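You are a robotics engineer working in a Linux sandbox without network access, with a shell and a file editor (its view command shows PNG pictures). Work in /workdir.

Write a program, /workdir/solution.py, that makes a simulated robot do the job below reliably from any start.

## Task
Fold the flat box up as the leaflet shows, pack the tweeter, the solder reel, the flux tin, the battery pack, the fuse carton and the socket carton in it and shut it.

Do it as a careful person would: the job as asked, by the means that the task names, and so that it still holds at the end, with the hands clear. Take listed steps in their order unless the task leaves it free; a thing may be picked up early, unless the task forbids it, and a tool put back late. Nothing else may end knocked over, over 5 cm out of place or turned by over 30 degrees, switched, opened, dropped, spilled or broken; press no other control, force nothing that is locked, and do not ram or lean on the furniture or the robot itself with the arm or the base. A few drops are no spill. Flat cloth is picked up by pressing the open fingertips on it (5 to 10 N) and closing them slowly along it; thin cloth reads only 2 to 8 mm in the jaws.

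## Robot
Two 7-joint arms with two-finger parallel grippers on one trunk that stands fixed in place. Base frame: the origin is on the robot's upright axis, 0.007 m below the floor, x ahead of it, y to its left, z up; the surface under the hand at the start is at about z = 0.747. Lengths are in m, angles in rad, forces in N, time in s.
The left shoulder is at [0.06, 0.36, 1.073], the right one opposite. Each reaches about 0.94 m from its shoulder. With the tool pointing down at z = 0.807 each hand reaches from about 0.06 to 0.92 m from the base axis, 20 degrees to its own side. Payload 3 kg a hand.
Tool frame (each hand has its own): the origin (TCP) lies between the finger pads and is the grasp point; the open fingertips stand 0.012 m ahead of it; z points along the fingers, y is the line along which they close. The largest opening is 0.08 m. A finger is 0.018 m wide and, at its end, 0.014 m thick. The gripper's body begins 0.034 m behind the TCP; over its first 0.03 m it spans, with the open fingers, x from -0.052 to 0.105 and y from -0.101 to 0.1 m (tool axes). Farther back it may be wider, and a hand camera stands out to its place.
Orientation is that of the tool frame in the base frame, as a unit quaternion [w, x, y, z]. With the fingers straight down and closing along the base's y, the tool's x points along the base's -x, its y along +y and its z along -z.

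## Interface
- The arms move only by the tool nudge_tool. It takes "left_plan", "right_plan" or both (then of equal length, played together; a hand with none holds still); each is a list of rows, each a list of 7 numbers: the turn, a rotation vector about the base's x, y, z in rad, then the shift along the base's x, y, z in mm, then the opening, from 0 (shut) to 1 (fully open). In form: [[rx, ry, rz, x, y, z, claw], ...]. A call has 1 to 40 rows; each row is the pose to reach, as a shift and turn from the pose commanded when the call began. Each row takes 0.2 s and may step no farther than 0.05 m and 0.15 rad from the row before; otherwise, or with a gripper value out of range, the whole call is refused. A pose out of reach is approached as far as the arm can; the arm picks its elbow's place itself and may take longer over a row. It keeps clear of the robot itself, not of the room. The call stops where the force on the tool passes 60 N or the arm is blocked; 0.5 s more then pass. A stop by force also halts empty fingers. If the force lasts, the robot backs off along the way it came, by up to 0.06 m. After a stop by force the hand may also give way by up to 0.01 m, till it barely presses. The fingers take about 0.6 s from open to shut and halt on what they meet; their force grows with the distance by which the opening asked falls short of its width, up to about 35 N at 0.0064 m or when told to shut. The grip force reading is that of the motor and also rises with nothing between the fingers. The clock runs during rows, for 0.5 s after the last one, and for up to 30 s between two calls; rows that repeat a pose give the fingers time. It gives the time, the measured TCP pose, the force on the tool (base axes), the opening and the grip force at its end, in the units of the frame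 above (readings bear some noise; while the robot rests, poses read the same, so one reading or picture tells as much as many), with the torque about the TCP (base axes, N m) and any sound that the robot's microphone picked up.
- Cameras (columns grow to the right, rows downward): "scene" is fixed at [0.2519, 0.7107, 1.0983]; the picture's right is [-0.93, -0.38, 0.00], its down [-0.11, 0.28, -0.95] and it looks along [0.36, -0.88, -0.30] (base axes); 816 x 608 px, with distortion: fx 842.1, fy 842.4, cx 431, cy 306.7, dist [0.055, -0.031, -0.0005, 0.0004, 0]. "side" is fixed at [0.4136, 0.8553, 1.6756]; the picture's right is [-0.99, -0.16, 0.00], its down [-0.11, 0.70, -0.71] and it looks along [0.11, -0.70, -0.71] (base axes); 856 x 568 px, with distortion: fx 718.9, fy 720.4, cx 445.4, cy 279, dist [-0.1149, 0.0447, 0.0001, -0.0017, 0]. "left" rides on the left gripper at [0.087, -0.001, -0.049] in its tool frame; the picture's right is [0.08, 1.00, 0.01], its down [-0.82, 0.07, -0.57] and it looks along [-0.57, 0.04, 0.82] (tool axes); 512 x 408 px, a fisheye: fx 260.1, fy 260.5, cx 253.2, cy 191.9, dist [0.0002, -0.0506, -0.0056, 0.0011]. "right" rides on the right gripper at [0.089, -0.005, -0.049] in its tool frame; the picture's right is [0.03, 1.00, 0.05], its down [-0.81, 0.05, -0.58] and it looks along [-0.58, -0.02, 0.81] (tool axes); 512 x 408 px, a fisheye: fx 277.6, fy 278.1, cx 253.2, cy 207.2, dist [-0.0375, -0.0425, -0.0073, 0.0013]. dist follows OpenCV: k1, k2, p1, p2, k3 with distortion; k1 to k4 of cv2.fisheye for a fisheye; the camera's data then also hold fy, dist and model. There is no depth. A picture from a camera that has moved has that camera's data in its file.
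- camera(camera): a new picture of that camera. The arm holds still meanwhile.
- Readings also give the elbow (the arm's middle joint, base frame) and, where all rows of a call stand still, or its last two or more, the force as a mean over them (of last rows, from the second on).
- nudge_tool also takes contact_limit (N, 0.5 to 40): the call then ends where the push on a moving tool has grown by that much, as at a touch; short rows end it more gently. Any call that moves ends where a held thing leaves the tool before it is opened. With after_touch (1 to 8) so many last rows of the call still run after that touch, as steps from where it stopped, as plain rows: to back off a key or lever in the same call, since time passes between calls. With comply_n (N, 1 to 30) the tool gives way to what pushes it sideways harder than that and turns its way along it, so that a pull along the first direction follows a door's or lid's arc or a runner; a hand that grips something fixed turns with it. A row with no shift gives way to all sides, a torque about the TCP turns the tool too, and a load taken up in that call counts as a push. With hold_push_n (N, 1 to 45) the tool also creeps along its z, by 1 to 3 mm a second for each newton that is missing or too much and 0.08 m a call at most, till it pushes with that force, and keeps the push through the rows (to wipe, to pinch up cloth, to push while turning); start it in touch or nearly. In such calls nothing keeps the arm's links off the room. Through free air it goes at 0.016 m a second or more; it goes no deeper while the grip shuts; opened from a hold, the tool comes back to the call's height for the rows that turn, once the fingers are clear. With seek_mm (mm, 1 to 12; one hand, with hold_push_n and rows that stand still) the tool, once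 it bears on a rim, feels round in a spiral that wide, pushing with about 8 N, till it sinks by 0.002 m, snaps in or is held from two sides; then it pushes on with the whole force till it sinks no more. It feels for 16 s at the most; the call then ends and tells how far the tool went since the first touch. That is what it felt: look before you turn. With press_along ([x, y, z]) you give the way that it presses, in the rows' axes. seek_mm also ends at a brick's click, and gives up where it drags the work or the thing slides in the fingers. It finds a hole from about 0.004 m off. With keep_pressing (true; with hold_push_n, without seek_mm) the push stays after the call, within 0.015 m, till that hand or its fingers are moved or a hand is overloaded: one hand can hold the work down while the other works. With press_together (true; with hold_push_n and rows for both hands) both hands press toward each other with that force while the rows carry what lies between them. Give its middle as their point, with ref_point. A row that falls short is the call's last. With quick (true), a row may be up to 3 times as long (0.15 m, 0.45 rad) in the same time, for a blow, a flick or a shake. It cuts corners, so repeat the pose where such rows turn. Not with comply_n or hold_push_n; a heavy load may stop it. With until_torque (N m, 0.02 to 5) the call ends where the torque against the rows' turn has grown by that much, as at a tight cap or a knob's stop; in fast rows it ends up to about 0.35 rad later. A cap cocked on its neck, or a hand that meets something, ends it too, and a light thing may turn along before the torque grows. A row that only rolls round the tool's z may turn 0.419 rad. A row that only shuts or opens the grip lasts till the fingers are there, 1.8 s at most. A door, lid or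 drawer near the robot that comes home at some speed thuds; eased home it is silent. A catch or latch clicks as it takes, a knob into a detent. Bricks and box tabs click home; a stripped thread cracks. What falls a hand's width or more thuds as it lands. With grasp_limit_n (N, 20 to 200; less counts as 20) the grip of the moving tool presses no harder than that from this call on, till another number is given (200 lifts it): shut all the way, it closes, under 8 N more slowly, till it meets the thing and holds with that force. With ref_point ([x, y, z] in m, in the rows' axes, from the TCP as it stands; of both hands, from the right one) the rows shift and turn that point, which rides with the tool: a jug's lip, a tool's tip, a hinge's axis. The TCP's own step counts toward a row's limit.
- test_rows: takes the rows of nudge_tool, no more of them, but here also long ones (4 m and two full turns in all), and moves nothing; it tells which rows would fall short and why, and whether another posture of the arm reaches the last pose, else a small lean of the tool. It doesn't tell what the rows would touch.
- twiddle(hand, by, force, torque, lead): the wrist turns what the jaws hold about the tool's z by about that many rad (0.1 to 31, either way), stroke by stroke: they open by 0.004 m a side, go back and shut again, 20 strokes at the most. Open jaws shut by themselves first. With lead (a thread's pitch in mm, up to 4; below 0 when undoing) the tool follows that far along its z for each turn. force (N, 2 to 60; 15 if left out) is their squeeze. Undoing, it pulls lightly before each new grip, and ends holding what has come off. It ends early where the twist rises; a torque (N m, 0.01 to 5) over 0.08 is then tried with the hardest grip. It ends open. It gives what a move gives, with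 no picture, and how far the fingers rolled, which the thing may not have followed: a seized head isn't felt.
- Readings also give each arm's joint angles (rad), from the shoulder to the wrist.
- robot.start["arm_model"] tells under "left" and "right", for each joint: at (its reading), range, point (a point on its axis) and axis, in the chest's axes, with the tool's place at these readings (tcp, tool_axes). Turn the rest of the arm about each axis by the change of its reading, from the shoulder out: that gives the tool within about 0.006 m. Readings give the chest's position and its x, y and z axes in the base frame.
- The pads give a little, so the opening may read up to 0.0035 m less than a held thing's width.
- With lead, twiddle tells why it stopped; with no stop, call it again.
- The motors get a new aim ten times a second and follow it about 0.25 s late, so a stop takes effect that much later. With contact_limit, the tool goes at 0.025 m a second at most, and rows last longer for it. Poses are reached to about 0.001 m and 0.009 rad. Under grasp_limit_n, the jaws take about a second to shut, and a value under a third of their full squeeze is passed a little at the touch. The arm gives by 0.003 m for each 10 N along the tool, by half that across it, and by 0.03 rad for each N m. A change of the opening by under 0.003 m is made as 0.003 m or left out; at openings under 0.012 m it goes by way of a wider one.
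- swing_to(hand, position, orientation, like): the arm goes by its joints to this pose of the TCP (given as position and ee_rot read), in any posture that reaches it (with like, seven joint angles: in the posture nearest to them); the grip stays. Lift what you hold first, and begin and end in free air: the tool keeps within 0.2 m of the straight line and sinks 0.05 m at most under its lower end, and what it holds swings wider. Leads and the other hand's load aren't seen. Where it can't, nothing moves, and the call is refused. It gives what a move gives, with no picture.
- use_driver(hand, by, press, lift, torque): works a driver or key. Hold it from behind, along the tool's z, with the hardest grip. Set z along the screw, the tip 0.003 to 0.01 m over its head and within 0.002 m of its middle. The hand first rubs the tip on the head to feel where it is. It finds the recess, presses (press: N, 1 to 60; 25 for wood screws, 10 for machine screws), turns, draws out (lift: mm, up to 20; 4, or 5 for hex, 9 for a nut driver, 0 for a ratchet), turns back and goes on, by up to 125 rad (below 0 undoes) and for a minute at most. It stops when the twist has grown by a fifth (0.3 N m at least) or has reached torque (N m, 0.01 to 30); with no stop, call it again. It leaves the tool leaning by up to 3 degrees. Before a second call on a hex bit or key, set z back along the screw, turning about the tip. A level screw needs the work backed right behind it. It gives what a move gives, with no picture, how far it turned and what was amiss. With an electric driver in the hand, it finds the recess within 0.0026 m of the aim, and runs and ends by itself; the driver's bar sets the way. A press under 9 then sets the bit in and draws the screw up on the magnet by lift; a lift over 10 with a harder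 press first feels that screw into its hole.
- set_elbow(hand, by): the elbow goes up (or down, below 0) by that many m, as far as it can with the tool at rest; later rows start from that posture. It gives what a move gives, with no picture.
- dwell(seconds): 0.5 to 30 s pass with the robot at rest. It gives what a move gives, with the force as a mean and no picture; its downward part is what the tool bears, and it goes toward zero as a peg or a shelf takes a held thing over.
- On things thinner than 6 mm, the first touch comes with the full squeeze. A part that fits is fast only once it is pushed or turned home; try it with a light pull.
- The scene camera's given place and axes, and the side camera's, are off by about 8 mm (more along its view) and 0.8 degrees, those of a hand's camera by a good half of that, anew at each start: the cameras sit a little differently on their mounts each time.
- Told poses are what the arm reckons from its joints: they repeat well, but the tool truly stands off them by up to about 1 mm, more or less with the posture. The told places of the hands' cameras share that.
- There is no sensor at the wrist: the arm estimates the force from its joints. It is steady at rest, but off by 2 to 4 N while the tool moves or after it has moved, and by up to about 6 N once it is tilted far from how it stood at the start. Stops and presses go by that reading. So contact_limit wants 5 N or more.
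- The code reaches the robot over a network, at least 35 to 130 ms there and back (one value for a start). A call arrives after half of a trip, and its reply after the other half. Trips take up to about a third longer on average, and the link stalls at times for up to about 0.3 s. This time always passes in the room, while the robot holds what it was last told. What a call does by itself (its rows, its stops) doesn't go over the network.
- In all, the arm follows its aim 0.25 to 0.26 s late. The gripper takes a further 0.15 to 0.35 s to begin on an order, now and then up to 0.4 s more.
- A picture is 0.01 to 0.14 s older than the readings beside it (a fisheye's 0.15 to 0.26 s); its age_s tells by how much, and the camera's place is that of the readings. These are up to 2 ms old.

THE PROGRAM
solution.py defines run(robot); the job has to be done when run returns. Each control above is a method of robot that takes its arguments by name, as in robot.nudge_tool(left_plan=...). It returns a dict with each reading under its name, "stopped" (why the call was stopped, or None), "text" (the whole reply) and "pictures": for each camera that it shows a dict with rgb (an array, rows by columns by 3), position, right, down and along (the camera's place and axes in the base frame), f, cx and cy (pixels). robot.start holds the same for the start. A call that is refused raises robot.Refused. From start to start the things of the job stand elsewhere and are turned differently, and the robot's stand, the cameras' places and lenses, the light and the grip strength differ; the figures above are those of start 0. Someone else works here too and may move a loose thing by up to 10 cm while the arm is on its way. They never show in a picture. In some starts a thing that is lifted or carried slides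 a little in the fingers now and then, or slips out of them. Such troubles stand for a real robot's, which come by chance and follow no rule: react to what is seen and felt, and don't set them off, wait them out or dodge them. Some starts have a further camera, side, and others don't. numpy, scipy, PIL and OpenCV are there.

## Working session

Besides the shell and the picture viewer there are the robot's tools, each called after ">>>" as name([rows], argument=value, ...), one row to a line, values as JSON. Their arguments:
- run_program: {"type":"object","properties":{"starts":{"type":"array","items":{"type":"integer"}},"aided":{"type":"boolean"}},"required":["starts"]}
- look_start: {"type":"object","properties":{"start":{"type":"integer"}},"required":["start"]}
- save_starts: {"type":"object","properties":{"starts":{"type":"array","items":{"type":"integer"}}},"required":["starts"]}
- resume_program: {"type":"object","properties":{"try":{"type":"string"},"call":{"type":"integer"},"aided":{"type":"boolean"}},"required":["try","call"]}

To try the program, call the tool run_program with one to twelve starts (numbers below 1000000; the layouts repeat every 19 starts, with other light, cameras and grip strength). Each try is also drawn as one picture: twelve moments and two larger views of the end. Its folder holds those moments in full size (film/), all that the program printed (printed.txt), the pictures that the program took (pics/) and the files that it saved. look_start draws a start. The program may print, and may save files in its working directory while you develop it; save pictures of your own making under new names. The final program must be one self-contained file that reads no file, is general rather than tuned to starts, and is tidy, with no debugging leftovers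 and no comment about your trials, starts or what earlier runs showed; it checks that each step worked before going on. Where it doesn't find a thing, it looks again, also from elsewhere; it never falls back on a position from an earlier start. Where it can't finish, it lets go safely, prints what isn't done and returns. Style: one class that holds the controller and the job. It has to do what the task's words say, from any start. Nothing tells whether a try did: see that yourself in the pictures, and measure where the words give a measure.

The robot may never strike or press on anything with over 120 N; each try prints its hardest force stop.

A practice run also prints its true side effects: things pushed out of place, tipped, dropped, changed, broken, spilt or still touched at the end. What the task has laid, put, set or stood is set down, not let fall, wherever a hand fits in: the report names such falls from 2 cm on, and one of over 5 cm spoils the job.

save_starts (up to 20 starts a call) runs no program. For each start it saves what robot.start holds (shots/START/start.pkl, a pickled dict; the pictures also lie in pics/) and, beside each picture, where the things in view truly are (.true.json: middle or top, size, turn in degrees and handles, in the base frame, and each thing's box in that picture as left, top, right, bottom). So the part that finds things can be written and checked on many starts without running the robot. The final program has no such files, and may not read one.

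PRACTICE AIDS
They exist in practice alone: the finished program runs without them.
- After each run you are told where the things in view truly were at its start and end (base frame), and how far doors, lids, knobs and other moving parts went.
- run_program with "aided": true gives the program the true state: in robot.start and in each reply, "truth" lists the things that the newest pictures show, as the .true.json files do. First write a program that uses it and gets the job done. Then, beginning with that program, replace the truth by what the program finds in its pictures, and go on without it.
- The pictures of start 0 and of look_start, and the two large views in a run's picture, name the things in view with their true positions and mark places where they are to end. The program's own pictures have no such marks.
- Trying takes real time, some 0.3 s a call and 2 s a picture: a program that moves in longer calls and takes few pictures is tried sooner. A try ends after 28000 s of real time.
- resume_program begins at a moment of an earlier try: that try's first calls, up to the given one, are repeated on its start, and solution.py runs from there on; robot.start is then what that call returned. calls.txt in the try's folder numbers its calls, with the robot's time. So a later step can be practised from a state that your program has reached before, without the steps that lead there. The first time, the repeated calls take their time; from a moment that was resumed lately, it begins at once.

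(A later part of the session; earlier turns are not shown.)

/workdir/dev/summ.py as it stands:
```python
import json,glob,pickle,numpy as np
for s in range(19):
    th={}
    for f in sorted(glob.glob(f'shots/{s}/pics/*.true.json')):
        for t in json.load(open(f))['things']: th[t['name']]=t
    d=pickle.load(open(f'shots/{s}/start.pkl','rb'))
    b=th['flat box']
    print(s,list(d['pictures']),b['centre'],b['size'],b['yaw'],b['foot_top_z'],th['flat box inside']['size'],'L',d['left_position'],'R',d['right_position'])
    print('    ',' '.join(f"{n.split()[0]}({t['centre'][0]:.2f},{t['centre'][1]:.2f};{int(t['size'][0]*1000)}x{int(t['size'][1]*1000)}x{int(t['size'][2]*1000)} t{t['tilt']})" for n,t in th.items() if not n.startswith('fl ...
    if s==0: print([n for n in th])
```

>>> run_program(starts=[0], aided=true)

```text
start 0: the program ran to its end; ended at 3 s after 9 calls; force stops 0; side effects: none; picture: runs/002_start0/film.png
truly, at the start (base frame, m): flat box middle [0.524, 0.015, 0.748], turned 165.0 degrees; tweeter middle [0.661, -0.309, 0.758], turned 138.0 degrees; flat box inside top [0.524, 0.013, 0.75], turned 165.0 degrees; solder reel middle [0.635, 0.259, 0.757], turned -100.0 degrees; flux tin middle [0.458, 0.216, 0.756], turned -141.0 degrees; battery pack middle [0.785, 0.122, 0.755], turned -19.0 degrees; fuse carton middle [0.508, -0.397, 0.755], turned 33.0 degrees; socket carton middle [0.581, -0.432, 0.757], turned 171.0 degrees; flat box lid flap middle [0.447, -0.273, 0.748], turned to 0.0 degrees (shut 90.0, open 0.0); flat box left lid wing middle [0.577, -0.213, 0.748], turned to 0.0 degrees (shut 90.0, open 0.0); flat box lid middle [0.472, -0.182, 0.748], turned to -0.0 degrees (shut 90.0, open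 0.0); flat box back wall middle [0.497, -0.086, 0.748], turned to -0.0 degrees (shut 90.0, open 0.0); flat box left back ear middle [0.612, -0.116, 0.748], turned to 0.0 degrees (shut 90.0, open 0.0); flat box right lid wing middle [0.366, -0.156, 0.748], turned to 0.0 degrees (shut 90.0, open 0.0); flat box right back ear middle [0.383, -0.055, 0.748], turned to 0.0 degrees (shut 90.0, open 0.0); flat box inner wall middle [0.565, 0.165, 0.748], turned to 0.0 degrees (shut 90.0, open 0.0)
truly, at the end (base frame, m): flat box middle [0.524, 0.015, 0.748], turned 165.0 degrees; tweeter middle [0.661, -0.309, 0.758], turned 138.0 degrees; flat box inside top [0.524, 0.013, 0.75], turned 165.0 degrees; solder reel middle [0.635, 0.259, 0.757], turned -100.0 degrees; flux tin middle [0.458, 0.216, 0.756], turned -141.0 degrees; battery pack middle [0.785, 0.122, 0.755], turned -19.0 degrees; fuse carton middle [0.508, -0.397, 0.755], turned 33.0 degrees; socket carton middle [0.581, -0.432, 0.757], turned 171.0 degrees; flat box front wall middle [0.551, 0.115, 0.748], turned to -0.0 degrees (shut 90.0, open 0.0); flat box lid middle [0.472, -0.182, 0.748], turned to -0.0 degrees (shut 90.0, open 0.0); flat box wall top middle [0.558, 0.14, 0.748], turned to -0.0 degrees (shut 90.0, open 0.0); flat box inner wall middle [0.565, 0.165, 0.748], turned to 0.0 degrees (shut 90.0, open 0.0); flat box left lid wing middle [0.577, -0.213, 0.748], turned to 0.0 degrees (shut 90.0, open 0.0); flat box back wall middle [0.497, -0.086, 0.748], turned to -0.0 degrees (shut 90.0, open 0.0); flat box left front ear middle [0.667, 0.087, 0.748], turned to -0.0 degrees (shut 90.0, open 0.0); flat box lid flap middle [0.447, -0.273, 0.748], turned to 0.0 degrees (shut 90.0, open 0.0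)
truly, parts that move: flat box lid flap turns from 90 (shut) to 0 (open) degrees: 0 at the start, 0 to 0 on the way, 0 at the end; flat box left lid wing turns from 90 (shut) to 0 (open) degrees: 0 at the start, 0 to 0 on the way, 0 at the end; flat box lid turns from 90 (shut) to 0 (open) degrees: -0 at the start, -0 to -0 on the way, -0 at the end; flat box back wall turns from 90 (shut) to 0 (open) degrees: -0 at the start, -0 to -0 on the way, -0 at the end; flat box left back ear turns from 90 (shut) to 0 (open) degrees: 0 at the start, 0 to 0 on the way, 0 at the end; flat box right lid wing turns from 90 (shut) to 0 (open) degrees: 0 at the start, 0 to 0 on the way, 0 at the end; flat box right back ear turns from 90 (shut) to 0 (open) degrees: 0 at the start, 0 to 0 on the way, 0 at the end; flat box inner wall turns from 90 (shut) to 0 (open) degrees: 0 at the start, 0 to 0 on the way, 0 at the end
'yaw': 138.0, 'tilt': 0, 'foot_top_z': [0.747, 0.768]}, {'name': 'flat box inside', 'top': [0.524, 0.013, 0.75], 'size': [0.166, 0.126], 'yaw': 165.0}, {'name': 'solder reel', 'centre': [0.635, 0.259, 0.757], 'size': [0.043, 0.043, 0.021], 'yaw': -100.0, 'tilt': 0, 'foot_top_z': [0.747, 0.768]}, {'name': 'flux tin', 'centre': [0.458, 0.216, 0.756], 'size': [0.038, 0.038, 0.018], 'yaw': -141.0, 'tilt': 0, 'foot_top_z': [0.747, 0.765]}, {'name': 'battery pack', 'centre': [0.785, 0.122, 0.755], 'size': [0.055, 0.032, 0.017], 'yaw': -19.0, 'tilt': 0, 'foot_top_z': [0.747, 0.764]}, {'name': 'fuse carton', 'centre': [0.508, -0.397, 0.755], 'size': [0.048, 0.032, 0.017], 'yaw': 33.0, 'tilt': 0, 'foot_top_z': [0.747, 0.764]}, {'name': 'socket carton', 'centre': [0.581, -0.432, 0.757], 'size': [0.047, 0.032, 0.02], 'yaw': 171.0, 'tilt': 0, 'foot_top_z': [0.747, 0.767]}, {'name':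 'flat box front wall', 'centre': [0.551, 0.115, 0.748], 'moves': 'turns', 'axis': [0.97, -0.26, 0.0], 'pivot': [0.546, 0.094, 0.748], 'now': -0.0, 'shut_open': [90.0, 0.0]}, {'name': 'flat box lid', 'centre': [0.472, -0.182, 0.748], 'moves': 'turns', 'axis': [-0.97, 0.26, 0.0], 'pivot': [0.492, -0.108, 0.748], 'now': -0.0, 'shut_open': [90.0, 0.0]}, {'name': 'flat box wall top', 'centre': [0.558, 0.14, 0.748], 'moves': 'turns', 'axis': [0.97, -0.26, 0.0], 'pivot': [0.557, 0.137, 0.748], 'now': -0.0, 'shut_open': [90.0, 0.0]}, {'name': 'flat box inner wall', 'centre': [0.565, 0.165, 0.748], 'handles': [[0.568, 0.179, 0.748]], 'moves': 'turns', 'axis': [0.97, -0.26, 0.0], 'pivot': [0.559, 0.144, 0.748], 'now': 0.0, 'shut_open': [90.0, 0.0]}, {'name': 'flat box left lid wing', 'centre': [0.577, -0.213, 0.748], 'handles': [[0.585, -0.226, 0.748]], 'moves': 'turns', 'axis': [-0.26, -0.97, 0.0], 'pivot': [0.561, -0.206, 0.748], 'now': 0.0, 'shut_open': [90.0, 0.0]}, {'name': 'flat box back wall', 'centre': [0.497, -0.086, 0.748], 'moves': 'turns', 'axis': [-0.97, 0.26, 0.0], 'pivot': [0.503, -0.064, 0.748], 'now': -0.0, 'shut_open': [90.0, 0.0]}, {'name': 'flat box left front ear', 'centre': [0.667, 0.087, 0.748], 'handles': [[0.664, 0.111, 0.748]], 'moves': 'turns', 'axis': [0.97, -0.26, 0.0], 'pivot': [0.66, 0.059, 0.748], 'now': -0.0, 'shut_open': [90.0, 0.0]}, {'name': 'flat box lid flap', 'centre': [0.447, -0.273, 0.748], 'handles': [[0.444, -0.283, 0.748]], 'moves': 'turns', 'axis': [-0.97, 0.26, 0.0], 'pivot': [0.452, -0.255, 0.748], 'now': 0.0, 'shut_open': [90.0, 0.0]}], 'pictures': {}}
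```

```bash
cd /workdir; ls -R runs/002_start0 | head -60; cat runs/002_start0/calls.txt | cut -c1-300; grep -v "^\(left\|right\|scene\|side\) {" runs/002_start0/printed.txt | cut -c1-900; grep "^\(left\|right\|scene\|side\) {" runs/002_start0/printed.txt | grep moves | cut -d' ' -f2- | sort -u
```

```text
runs/002_start0:
calls.txt
film
film.png
pics
printed.txt
solution.py

runs/002_start0/film:
00_0s.png
01_0s.png
02_0s.png
03_2s.png
04_2s.png
05_2s.png
06_2s.png
07_2s.png
08_2s.png
09_3s.png
10_3s.png
11_3s.png

runs/002_start0/pics:
000_left.json
000_left.png
000_right.json
000_right.png
000_scene.json
000_scene.png
000_side.json
000_side.png
002_left.json
002_left.png
003_right.json
003_right.png
004_scene.json
004_scene.png
005_side.json
005_side.png
007_left.json
007_left.png
008_right.json
008_right.png
1 1.7 s nudge_tool
2 1.8 s camera
3 1.8 s camera
4 1.9 s camera
5 1.9 s camera
6 3.1 s nudge_tool
7 3.2 s camera
8 3.2 s camera
9 3.3 s test_rows
/workdir/runs/002_start0 ['.link', 'solution.py', 'printed.txt', 'pics']
0.7972679138183594 dict_keys(['stopped', 'text', 'clock', 'left_position', 'left_ee_rot', 'left_contact_force', 'left_torque', 'left_finger_gap', 'left_gripper_force', 'left_joint angles', 'left_elbow', 'right_position', 'right_ee_rot', 'right_contact_force', 'right_torque', 'right_finger_gap', 'right_gripper_force', 'right_joint angles', 'right_elbow', "left joints allow a turn about the tool's z of", "right joints allow a turn about the tool's z of", 'chest position', 'chest axes', 'truth', 'pictures']) clock: 1.7
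left_position: [0.5495, 0.08, 0.9295]
left_ee_rot: [-0.296, 0.002, 0.955, -0.002]
left_contact_force: [0.4, 1.1, -0.1]
left_torque: [-0.2, -0.01, 0.1]
left_finger_gap: 0.08
left_gripper_force: 0.1
left_joint angles: [0.297, 0.541, 0.162, 1.656, 0.173, 1.496, 0.396]
left_elbow: [0.2791, 0.2789, 1.302]
right_position: [0.5004, -0.2203, 0.9302]
right_ee_rot: [-0.297, 0.0, 0.955, 0.0]
right_contact_force: [-0.4, -0.4, -1.8]
right_torque: [0.19, 0.05, 0.0]
right_finger_gap: 0.08
right_gripper_force: 0.1
right_joint angles: [0.145, 0.279, 0.108, 2.051, 0.117, 1.4, 0.204]
right_elbow: [0.2233, -0.327, 1.354]
left joints allow a turn about the tool's z of: [4.712, -1.745]
right joints allow a turn about the tool's z of: [1.92, -4.712]
chest position: [0.0004, -0.0002, 1.073]
chest axes: [[1.0, 0.0, -0.0001], [0.0, 1.0, 0.0], [0.0001, 0.0, 1.0]] []
0.7705545425415039 ['stopped', 'text', 'taken', 'truth', 'pictures']
0.4339418411254883 ['stopped', 'text', 'taken', 'truth', 'pictures']
0.6589126586914062 ['stopped', 'text', 'taken', 'truth', 'pictures']
0.6907658576965332 ['stopped', 'text', 'taken', 'truth', 'pictures']
{'stopped': None, 'text': 'left hand would fall short: row 2, 3 (row 2: the arm is stretched; short by 0.377 m and 0.0 rad; no clear posture reaches the last pose from here)', 'left hand would fall short': 'row 2, 3 (row 2: the arm is stretched; short by 0.377 m and 0.0 rad; no clear posture reaches the last pose from here)', 'truth': [{'name': 'flat box', 'centre': [0.524, 0.015, 0.748], 'size': [0.193, 0.163, 0.003], 'yaw': 165.0, 'tilt': 0, 'foot_top_z': [0.747, 0.75]}, {'name': 'tweeter', 'centre': [0.661, -0.309, 0.758], 'size': [0.04, 0.04, 0.022], 'yaw': 138.0, 'tilt': 0, 'foot_top_z': [0.747, 0.768]}, {'name': 'flat box inside', 'top': [0.524, 0.013, 0.75],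 'size': [0.166, 0.126], 'yaw': 165.0}, {'name': 'solder reel', 'centre': [0.635, 0.259, 0.757], 'size': [0.043, 0.043, 0.021], 'yaw': -100.0, 'tilt': 0, 'foot_top_z': [0.747, 0.768]}, {'name': 'flux tin', 'centre': [0.458, 0.2
{'name': 'flat box front wall', 'centre': [0.551, 0.115, 0.748], 'moves': 'turns', 'axis': [0.97, -0.26, 0.0], 'pivot': [0.546, 0.094, 0.748], 'now': -0.0, 'shut_open': [90.0, 0.0]}
{'name': 'flat box inner wall', 'centre': [0.565, 0.165, 0.748], 'handles': [[0.568, 0.179, 0.748]], 'moves': 'turns', 'axis': [0.97, -0.26, 0.0], 'pivot': [0.559, 0.144, 0.748], 'now': 0.0, 'shut_open': [90.0, 0.0]}
{'name': 'flat box left front ear', 'centre': [0.667, 0.087, 0.748], 'handles': [[0.664, 0.111, 0.748]], 'moves': 'turns', 'axis': [0.97, -0.26, 0.0], 'pivot': [0.66, 0.059, 0.748], 'now': -0.0, 'shut_open': [90.0, 0.0]}
{'name': 'flat box left lid wing', 'centre': [0.577, -0.213, 0.748], 'handles': [[0.585, -0.226, 0.748]], 'moves': 'turns', 'axis': [-0.26, -0.97, 0.0], 'pivot': [0.561, -0.206, 0.748], 'now': 0.0, 'shut_open': [90.0, 0.0]}
{'name': 'flat box left side', 'centre': [0.64, -0.016, 0.748], 'moves': 'turns', 'axis': [-0.26, -0.97, 0.0], 'pivot': [0.618, -0.01, 0.748], 'now': 0.0, 'shut_open': [90.0, 0.0]}
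{'name': 'flat box lid flap', 'centre': [0.447, -0.273, 0.748], 'handles': [[0.444, -0.283, 0.748]], 'moves': 'turns', 'axis': [-0.97, 0.26, 0.0], 'pivot': [0.452, -0.255, 0.748], 'now': 0.0, 'shut_open': [90.0, 0.0]}
{'name': 'flat box lid', 'centre': [0.472, -0.182, 0.748], 'moves': 'turns', 'axis': [-0.97, 0.26, 0.0], 'pivot': [0.492, -0.108, 0.748], 'now': -0.0, 'shut_open': [90.0, 0.0]}
{'name': 'flat box wall top', 'centre': [0.558, 0.14, 0.748], 'moves': 'turns', 'axis': [0.97, -0.26, 0.0], 'pivot': [0.557, 0.137, 0.748], 'now': -0.0, 'shut_open': [90.0, 0.0]}
```

View /workdir/runs/002_start0/film.png

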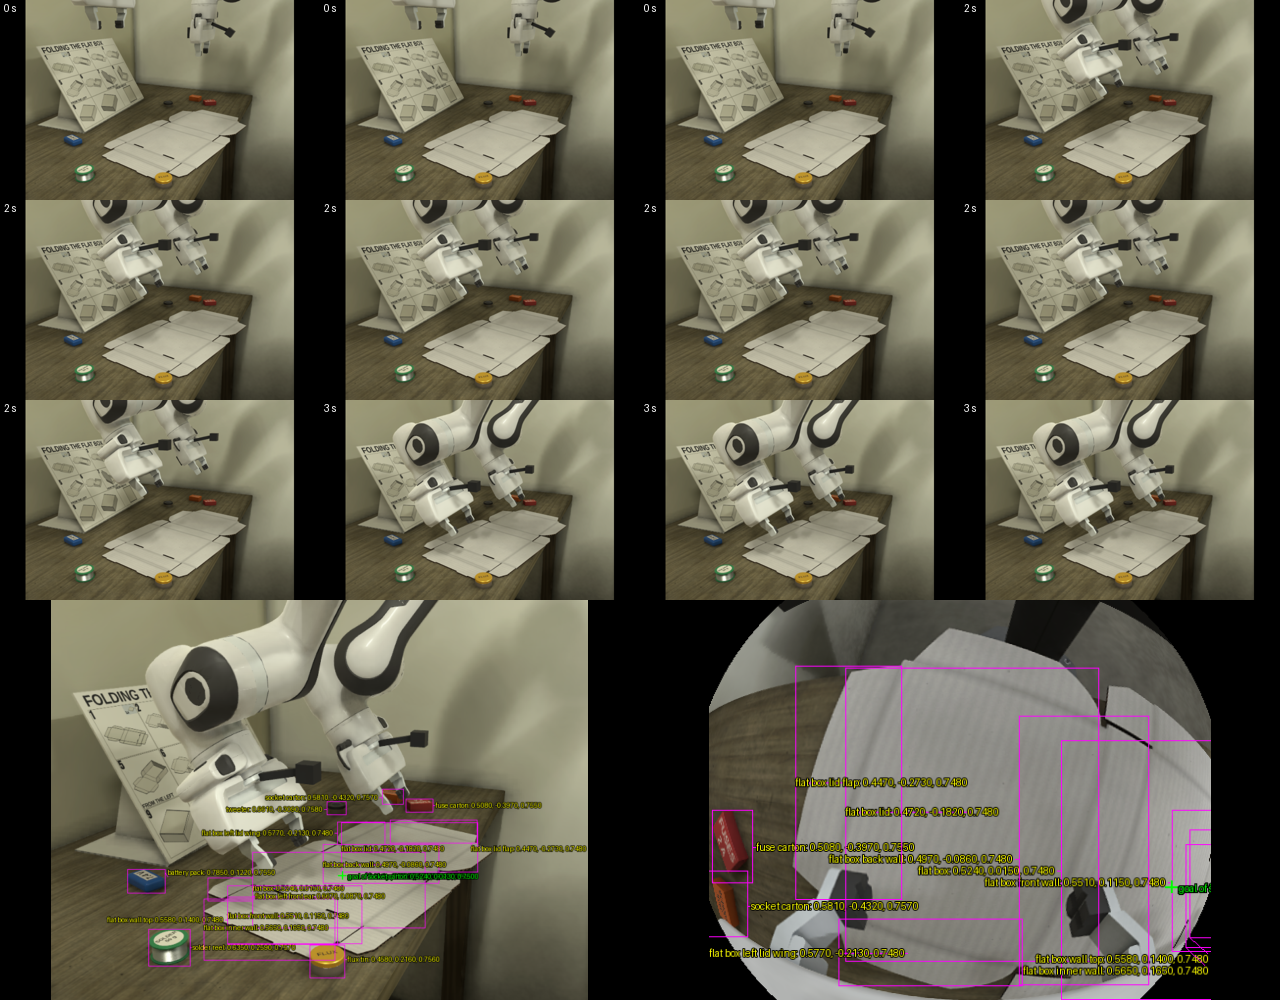

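```bash
cd /workdir; cat > dev/cam.py <<'E'
import numpy as np, cv2, json
def load(path):
    c=json.load(open(path+'.json')); c={k:(np.array(v,float) if isinstance(v,list) else v) for k,v in c.items()}
    c['rgb']=cv2.imread(path+'.png')[:,:,::-1].copy(); return c
def project(c,P):
    P=np.asarray(P,float); d=P-c['position']
    x,y,z=d@c['right'],d@c['down'],d@c['along']
    k=c['dist']
    if c['model']=='fisheye':
        r=np.hypot(x,y); th=np.arctan2(r,z); t2=th*th
        s=th*(1+t2*(k[0]+t2*(k[1]+t2*(k[2]+t2*k[3]))))/np.maximum(r,1e-9)
        u,v=x*s,y*s; ok=th<1.2
    else:
        ok=z>0.02; z=np.maximum(z,.02); a,b=x/z,y/z; r2=a*a+b*b; ok&=r2<1
        s=1+r2*(k[0]+r2*(k[1]+r2*k[4]))
        u=a*s+2*k[2]*a*b+k[3]*(r2+2*a*a); v=b*s+k[2]*(r2+2*b*b)+2*k[3]*a*b
    return np.stack([np.where(ok,u*c['f']+c['cx'],-9),np.where(ok,v*c['fy']+c['cy'],-9)],-1)
def ortho(c,o,yaw,xr,yr,res):
    # picture right = local y, picture down = local x
    xs=np.arange(xr[0],xr[1],res); ys=np.arange(yr[0],yr[1],res)
    X,Y=np.meshgrid(xs,ys,indexing='ij'); cs,sn=np.cos(yaw),np.sin(yaw)
    P=np.stack([o[0]+cs*X-sn*Y,o[1]+sn*X+cs*Y,o[2]+0*X],-1)
    uv=project(c,P).astype(np.float32)
    return cv2.remap(c['rgb'],uv[...,0],uv[...,1],cv2.INTER_CUBIC)
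def grid(im,xr,yr,res,step=.02):
    im=im.copy()
    for x in np.arange(np.ceil(xr[0]/step)*step,xr[1],step):
        i=int(round((x-xr[0])/res)); cv2.putText(im,f'{x*1000:.0f}',(0,i+4),0,.4,(255,255,0))
        for y in np.arange(np.ceil(yr[0]/step)*step,yr[1],step):
            j=int(round((y-yr[0])/res)); cv2.drawMarker(im,(j,i),(255,0,0),0,5)
    for y in np.arange(np.ceil(yr[0]/step)*step,yr[1],step):
        j=int(round((y-yr[0])/res)); cv2.putText(im,f'{y*1000:.0f}',(j-12,10),0,.4,(255,255,0))
    return im
E
python3 - <<'E'
import sys; sys.path.insert(0,'/workdir/dev')
from cam import *
import glob
xr,yr,res=(-.17,.17),(-.2,.34),.0004
ims=[grid(ortho(load('/workdir/runs/002_start0/pics/'+n),[.524,.015,.7498],np.radians(165),xr,yr,res),xr,yr,res) for n in('002_left','003_right')]
cv2.imwrite('/workdir/dev/a.png',np.vstack(ims)[:,:,::-1])
# average local geometry over the starts
acc={}
for s in range(19):
    th={}
    for f in sorted(glob.glob(f'/workdir/shots/{s}/pics/*.true.json')):
        for t in json.load(open(f))['things']: th[t['name']]=t
    b=th['flat box']; y=np.radians(b['yaw']); R=np.array([[np.cos(y),-np.sin(y),0],[np.sin(y),np.cos(y),0],[0,0,1]])
    for n,t in th.items():
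        if 'pivot' in t:
            acc.setdefault(n,[]).append(np.r_[(np.array(t['pivot'])-b['centre'])@R*1000,(np.array(t['centre'])-b['centre'])@R*1000,(np.array(t.get('handles',[b['centre']])[0])-b['centre'])@R*1000,np.array(t['axis'])@R,t['now']])
np.set_printoptions(precision=1,suppress=True,linewidth=200)
for n,a in acc.items(): print(n[9:].ljust(16),len(a),np.mean(a,0),np.std(a,0)[:2],np.max(a,0)[-1])
E
```

```text
lid flap         14 [ -0.  279.6   0.    0.  297.9   0.   -0.1 308.5   0.    1.   -0.    0.    0. ] [1.2 0.3] 0.0
left lid wing    13 [ -91.8  203.4    0.  -108.9  206.3    0.  -120.6  216.5    0.     0.     1.     0.     0. ] [0.9 0.5] 0.0
lid              16 [ -0.1 126.4   0.   -0.  203.2   0.    0.    0.    0.    1.   -0.    0.    0. ] [0.7 0.4] -0.0
back wall        5 [ -0.3  81.6   0.   -0.2 104.3   0.    0.    0.    0.    1.    0.    0.    0. ] [0.2 0.3] -0.0
left back ear    8 [-119.7   78.6    0.  -118.9  103.9    0.  -109.7  122.9    0.     1.    -0.     0.     0. ] [0.5 0.3] 0.0
right lid wing   10 [ 92.  203.3   0.  109.2 205.9   0.  120.9 216.1   0.    0.   -1.    0.    0. ] [1.1 0.5] 0.0
right back ear   5 [119.2  78.4   0.  118.3 103.9   0.  114.1 122.7   0.    1.    0.    0.    0. ] [0.4 0.5] 0.0
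inner wall       19 [  -0.2 -133.6    0.    -0.1 -155.6    0.    -0.1 -169.8    0.    -1.     0.     0.     0. ] [0.7 0.4] -0.0
right side       4 [ 96.6  -0.3   0.  119.4  -0.4   0.    0.    0.    0.   -0.   -1.    0.    0. ] [0.5 0.5] 0.0
right front ear  11 [ 120.   -78.1    0.   119.2 -106.7    0.   115.1 -129.     0.    -1.    -0.     0.     0. ] [0.4 0.6] -0.0
front wall       13 [  -0.1  -81.6    0.    -0.3 -104.4    0.     0.     0.     0.    -1.     0.     0.     0. ] [0.5 0.3] -0.0
wall top         18 [  -0.  -126.6    0.    -0.2 -130.3    0.     0.     0.     0.    -1.     0.     0.     0. ] [0.7 0.4] -0.0
left front ear   7 [-120.   -77.9    0.  -119.5 -106.4    0.  -110.2 -128.8    0.    -1.     0.     0.     0. ] [0.5 0.5] -0.0
left side        4 [ -96.8    0.2    0.  -119.1    0.     0.     0.     0.     0.     0.     1.     0.     0. ] [0.1 0.3] 0.0
```

View /workdir/dev/a.png

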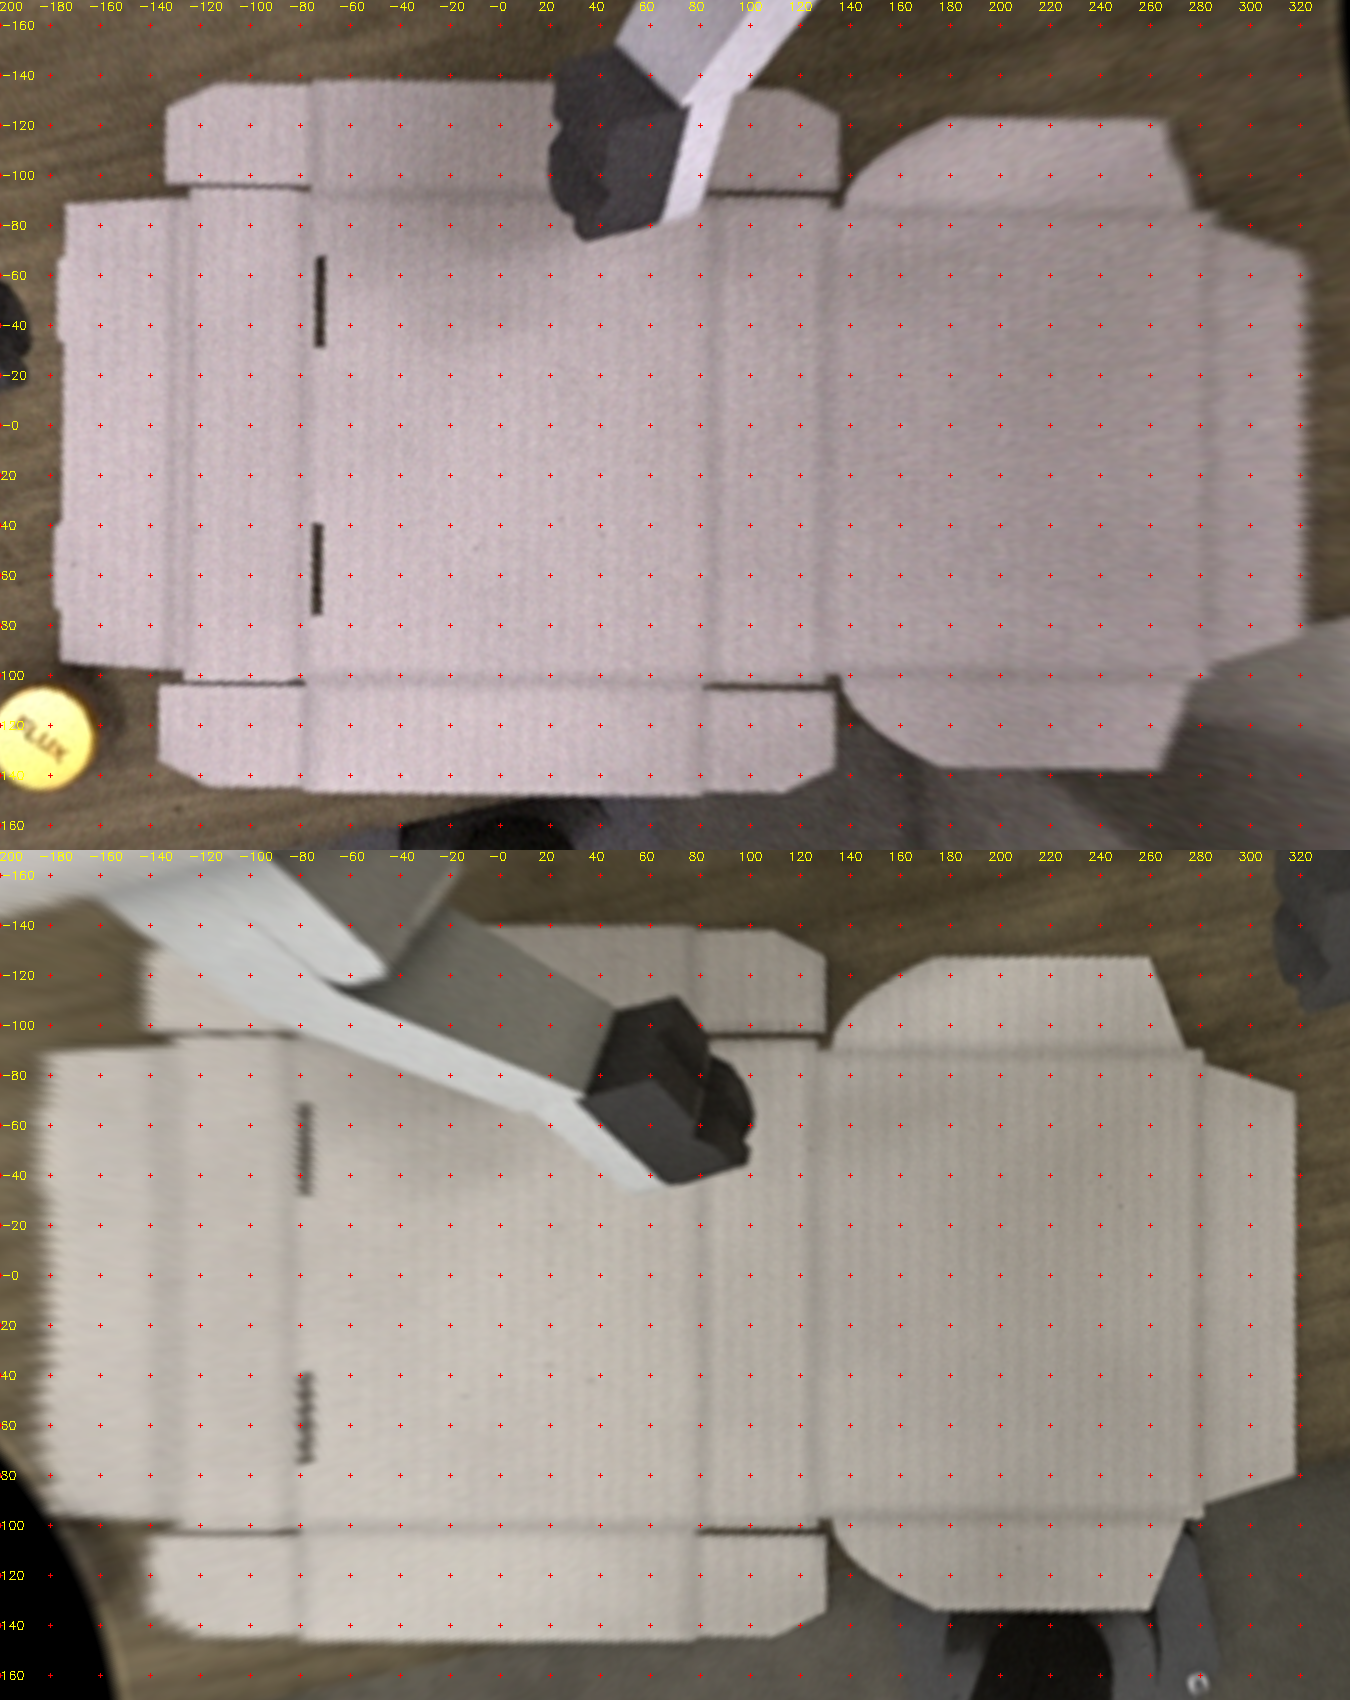

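>>> save_starts(starts=[19,20,21,32,38,57,101,202,303,404,505,1006,2007,30008,40009,500010,600011,700012,800013,999999])

```text
shots/19: start.pkl, pics/000_scene.true.json, pics/000_right.true.json, pics/000_left.true.json, pics/000_side.true.json
shots/20: start.pkl, pics/000_scene.true.json, pics/000_right.true.json, pics/000_left.true.json, pics/000_side.true.json
shots/21: start.pkl, pics/000_scene.true.json, pics/000_right.true.json, pics/000_left.true.json, pics/000_side.true.json
shots/32: start.pkl, pics/000_scene.true.json, pics/000_right.true.json, pics/000_left.true.json, pics/000_side.true.json
shots/38: start.pkl, pics/000_scene.true.json, pics/000_right.true.json, pics/000_left.true.json, pics/000_side.true.json
shots/57: start.pkl, pics/000_scene.true.json, pics/000_right.true.json, pics/000_left.true.json, pics/000_side.true.json
shots/101: start.pkl, pics/000_scene.true.json, pics/000_right.true.json, pics/000_left.true.json, pics/000_side.true.json
shots/202: start.pkl, pics/000_scene.true.json, pics/000_right.true.json, pics/000_left.true.json, pics/000_side.true.json
shots/303: start.pkl, pics/000_scene.true.json, pics/000_right.true.json, pics/000_left.true.json, pics/000_side.true.json
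shots/404: start.pkl, pics/000_scene.true.json, pics/000_right.true.json, pics/000_left.true.json, pics/000_side.true.json
shots/505: start.pkl, pics/000_scene.true.json, pics/000_right.true.json, pics/000_left.true.json, pics/000_side.true.json
shots/1006: start.pkl, pics/000_scene.true.json, pics/000_right.true.json, pics/000_left.true.json, pics/000_side.true.json
shots/2007: start.pkl, pics/000_scene.true.json, pics/000_right.true.json, pics/000_left.true.json, pics/000_side.true.json
shots/30008: start.pkl, pics/000_scene.true.json, pics/000_right.true.json, pics/000_left.true.json, pics/000_side.true.json
shots/40009: start.pkl, pics/000_scene.true.json, pics/000_right.true.json, pics/000_left.true.json, pics/000_side.true.json
shots/500010: start.pkl, pics/000_scene.true.json, pics/000_right.true.json, pics/000_left.true.json, pics/000_side.true.json
shots/600011: start.pkl, pics/000_scene.true.json, pics/000_right.true.json, pics/000_left.true.json, pics/000_side.true.json
shots/700012: start.pkl, pics/000_scene.true.json, pics/000_right.true.json, pics/000_left.true.json, pics/000_side.true.json
shots/800013: start.pkl, pics/000_scene.true.json, pics/000_right.true.json, pics/000_left.true.json, pics/000_side.true.json
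shots/999999: start.pkl, pics/000_scene.true.json, pics/000_right.true.json, pics/000_left.true.json, pics/000_side.true.json
```

```bash
cd /workdir; sed -i 's/for s in range(19):/import sys\nfor s in map(int,sys.argv[1:]):/; s/print(s,list/print(s,s%19,list/' dev/summ.py; python3 dev/summ.py 19 20 21 32 38 57 101 202 303 404 505 1006 2007 30008 40009 500010 600011 700012 800013 999999 | awk 'NR<=12 || NR%2==1' | cut -c1-230; python3 - <<'E'
import cv2,numpy as np
a=cv2.imread('shots/0/pics/000_scene.png')[0:110,130:350]
b=cv2.imread('shots/2/pics/000_scene.png')[40:260,180:440]
c=cv2.imread('shots/8/pics/000_scene.png')[40:260,220:440]
a=cv2.resize(a,None,fx=6,fy=6,interpolation=cv2.INTER_CUBIC)
bc=cv2.resize(np.hstack([b,c]),(a.shape[1],605),interpolation=cv2.INTER_CUBIC)
cv2.imwrite('dev/a.png',np.vstack([a,bc]))
E
```

```text
19 0 ['scene', 'right', 'left', 'side'] [0.524, 0.015, 0.748] [0.193, 0.163, 0.003] 165.0 [0.747, 0.75] [0.166, 0.126] L [0.522, 0.1913, 1.0483] R [0.4742, -0.2921, 1.0326]
     tweeter(0.66,-0.31;40x40x22 t0) solder(0.64,0.26;43x43x21 t0) flux(0.46,0.22;38x38x18 t0) battery(0.79,0.12;55x32x17 t0) fuse(0.51,-0.40;48x32x17 t0) socket(0.58,-0.43;47x32x20 t0)
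20 1 ['scene', 'right', 'left', 'side'] [0.558, 0.194, 0.75] [0.193, 0.163, 0.003] 145.0 [0.748, 0.751] [0.166, 0.126] L [0.4972, 0.3608, 1.0244] R [0.625, -0.1693, 1.0415]
     tweeter(0.53,-0.25;39x39x20 t0) solder(0.56,0.43;44x44x19 t0) flux(0.45,-0.30;40x40x18 t0) battery(0.38,0.33;49x28x15 t0) fuse(0.64,0.43;45x30x19 t0) socket(0.65,-0.37;50x33x19 t0) blue(0.51,0.54;14x14x76 t90)
21 2 ['scene', 'right', 'left', 'side'] [0.519, -0.024, 0.74] [0.193, 0.163, 0.003] -169.0 [0.738, 0.741] [0.166, 0.126] L [0.6483, 0.1847, 1.0659] R [0.5872, -0.3757, 0.9842]
     tweeter(0.42,0.28;43x43x22 t0) solder(0.73,0.28;45x45x19 t0) flux(0.61,0.24;39x39x17 t0) battery(0.56,-0.47;54x31x15 t0) fuse(0.74,-0.35;46x30x18 t0) socket(0.70,-0.45;52x35x19 t0) leaflet(0.90,0.09;420x193x265 t0)
32 13 ['scene', 'right', 'left', 'side'] [0.555, 0.038, 0.732] [0.193, 0.163, 0.003] -12.0 [0.73, 0.733] [0.166, 0.126] L [0.5316, 0.1958, 1.0151] R [0.5477, -0.1962, 1.0635]
     tweeter(0.69,-0.28;39x39x22 t0) solder(0.80,0.33;41x41x20 t0) flux(0.44,0.28;39x39x18 t0) battery(0.51,0.42;49x28x17 t0) fuse(0.56,-0.33;45x29x18 t0) socket(0.64,-0.41;49x33x20 t0)
38 0 ['scene', 'right', 'left', 'side'] [0.524, 0.015, 0.748] [0.193, 0.163, 0.003] 165.0 [0.747, 0.75] [0.166, 0.126] L [0.5723, 0.1331, 1.0205] R [0.4802, -0.2171, 1.0096]
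     tweeter(0.66,-0.31;40x40x22 t0) solder(0.64,0.26;43x43x21 t0) flux(0.46,0.22;38x38x18 t0) battery(0.79,0.12;55x32x17 t0) fuse(0.51,-0.40;48x32x17 t0) socket(0.58,-0.43;47x32x20 t0)
57 0 ['scene', 'right', 'left', 'side'] [0.524, 0.015, 0.748] [0.193, 0.163, 0.003] 165.0 [0.747, 0.75] [0.166, 0.126] L [0.6388, 0.1631, 1.0841] R [0.4823, -0.2481, 1.0083]
     tweeter(0.66,-0.31;40x40x22 t0) solder(0.64,0.26;43x43x21 t0) flux(0.46,0.22;38x38x18 t0) battery(0.79,0.12;55x32x17 t0) fuse(0.51,-0.40;48x32x17 t0) socket(0.58,-0.43;47x32x20 t0)
101 6 ['scene', 'right', 'left', 'side'] [0.477, -0.091, 0.751] [0.193, 0.163, 0.003] 160.0 [0.75, 0.753] [0.166, 0.126] L [0.6625, 0.1757, 1.0788] R [0.4555, -0.2726, 1.0448]
202 12 ['scene', 'right', 'left', 'side'] [0.527, -0.051, 0.741] [0.193, 0.163, 0.003] 174.0 [0.739, 0.742] [0.166, 0.126] L [0.4796, 0.0749, 1.0151] R [0.4451, -0.2886, 0.9749]
303 18 ['scene', 'right', 'left', 'side'] [0.567, 0.058, 0.739] [0.193, 0.163, 0.003] 137.0 [0.737, 0.74] [0.166, 0.126] L [0.6255, 0.2537, 1.0598] R [0.503, -0.2265, 1.0779]
404 5 ['scene', 'right', 'left', 'side'] [0.532, 0.061, 0.736] [0.193, 0.163, 0.003] -176.0 [0.735, 0.738] [0.166, 0.126] L [0.5052, 0.2411, 1.0693] R [0.6354, -0.2353, 1.0395]
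505 11 ['scene', 'right', 'left', 'side'] [0.539, -0.021, 0.734] [0.193, 0.163, 0.003] 167.0 [0.732, 0.735] [0.166, 0.126] L [0.5586, 0.2305, 1.0491] R [0.4853, -0.2053, 1.0047]
1006 18 ['scene', 'right', 'left', 'side'] [0.567, 0.058, 0.739] [0.193, 0.163, 0.003] 137.0 [0.737, 0.74] [0.166, 0.126] L [0.5655, 0.1982, 0.992] R [0.5195, -0.199, 1.0621]
2007 12 ['scene', 'right', 'left', 'side'] [0.527, -0.051, 0.741] [0.193, 0.163, 0.003] 174.0 [0.739, 0.742] [0.166, 0.126] L [0.567, 0.1613, 1.0327] R [0.4937, -0.3777, 1.0557]
30008 7 ['scene', 'right', 'left', 'side'] [0.509, 0.093, 0.742] [0.193, 0.163, 0.003] 161.0 [0.741, 0.744] [0.166, 0.126] L [0.6287, 0.2808, 1.0677] R [0.6151, -0.2111, 1.0332]
40009 14 ['scene', 'right', 'left', 'side'] [0.672, -0.007, 0.744] [0.193, 0.163, 0.003] -180.0 [0.742, 0.745] [0.166, 0.126] L [0.5982, 0.1839, 1.0161] R [0.5856, -0.2317, 1.0184]
500010 6 ['scene', 'right', 'left', 'side'] [0.477, -0.091, 0.751] [0.193, 0.163, 0.003] 160.0 [0.75, 0.753] [0.166, 0.126] L [0.6191, 0.1436, 1.0555] R [0.4216, -0.3039, 1.0826]
600011 10 ['scene', 'right', 'left', 'side'] [0.612, -0.056, 0.748] [0.193, 0.163, 0.003] 171.0 [0.746, 0.749] [0.166, 0.126] L [0.577, 0.2238, 1.0732] R [0.5071, -0.316, 1.0202]
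700012 14 ['scene', 'right', 'left', 'side'] [0.672, -0.007, 0.744] [0.193, 0.163, 0.003] -180.0 [0.742, 0.745] [0.166, 0.126] L [0.6583, 0.1921, 1.0131] R [0.6021, -0.2783, 1.0571]
800013 18 ['scene', 'right', 'left', 'side'] [0.567, 0.058, 0.739] [0.193, 0.163, 0.003] 137.0 [0.737, 0.74] [0.166, 0.126] L [0.635, 0.2288, 0.9755] R [0.5395, -0.1632, 0.9862]
999999 10 ['scene', 'right', 'left', 'side'] [0.612, -0.056, 0.748] [0.193, 0.163, 0.003] 171.0 [0.746, 0.749] [0.166, 0.126] L [0.6142, 0.1929, 0.9876] R [0.5977, -0.3079, 1.0633]
```

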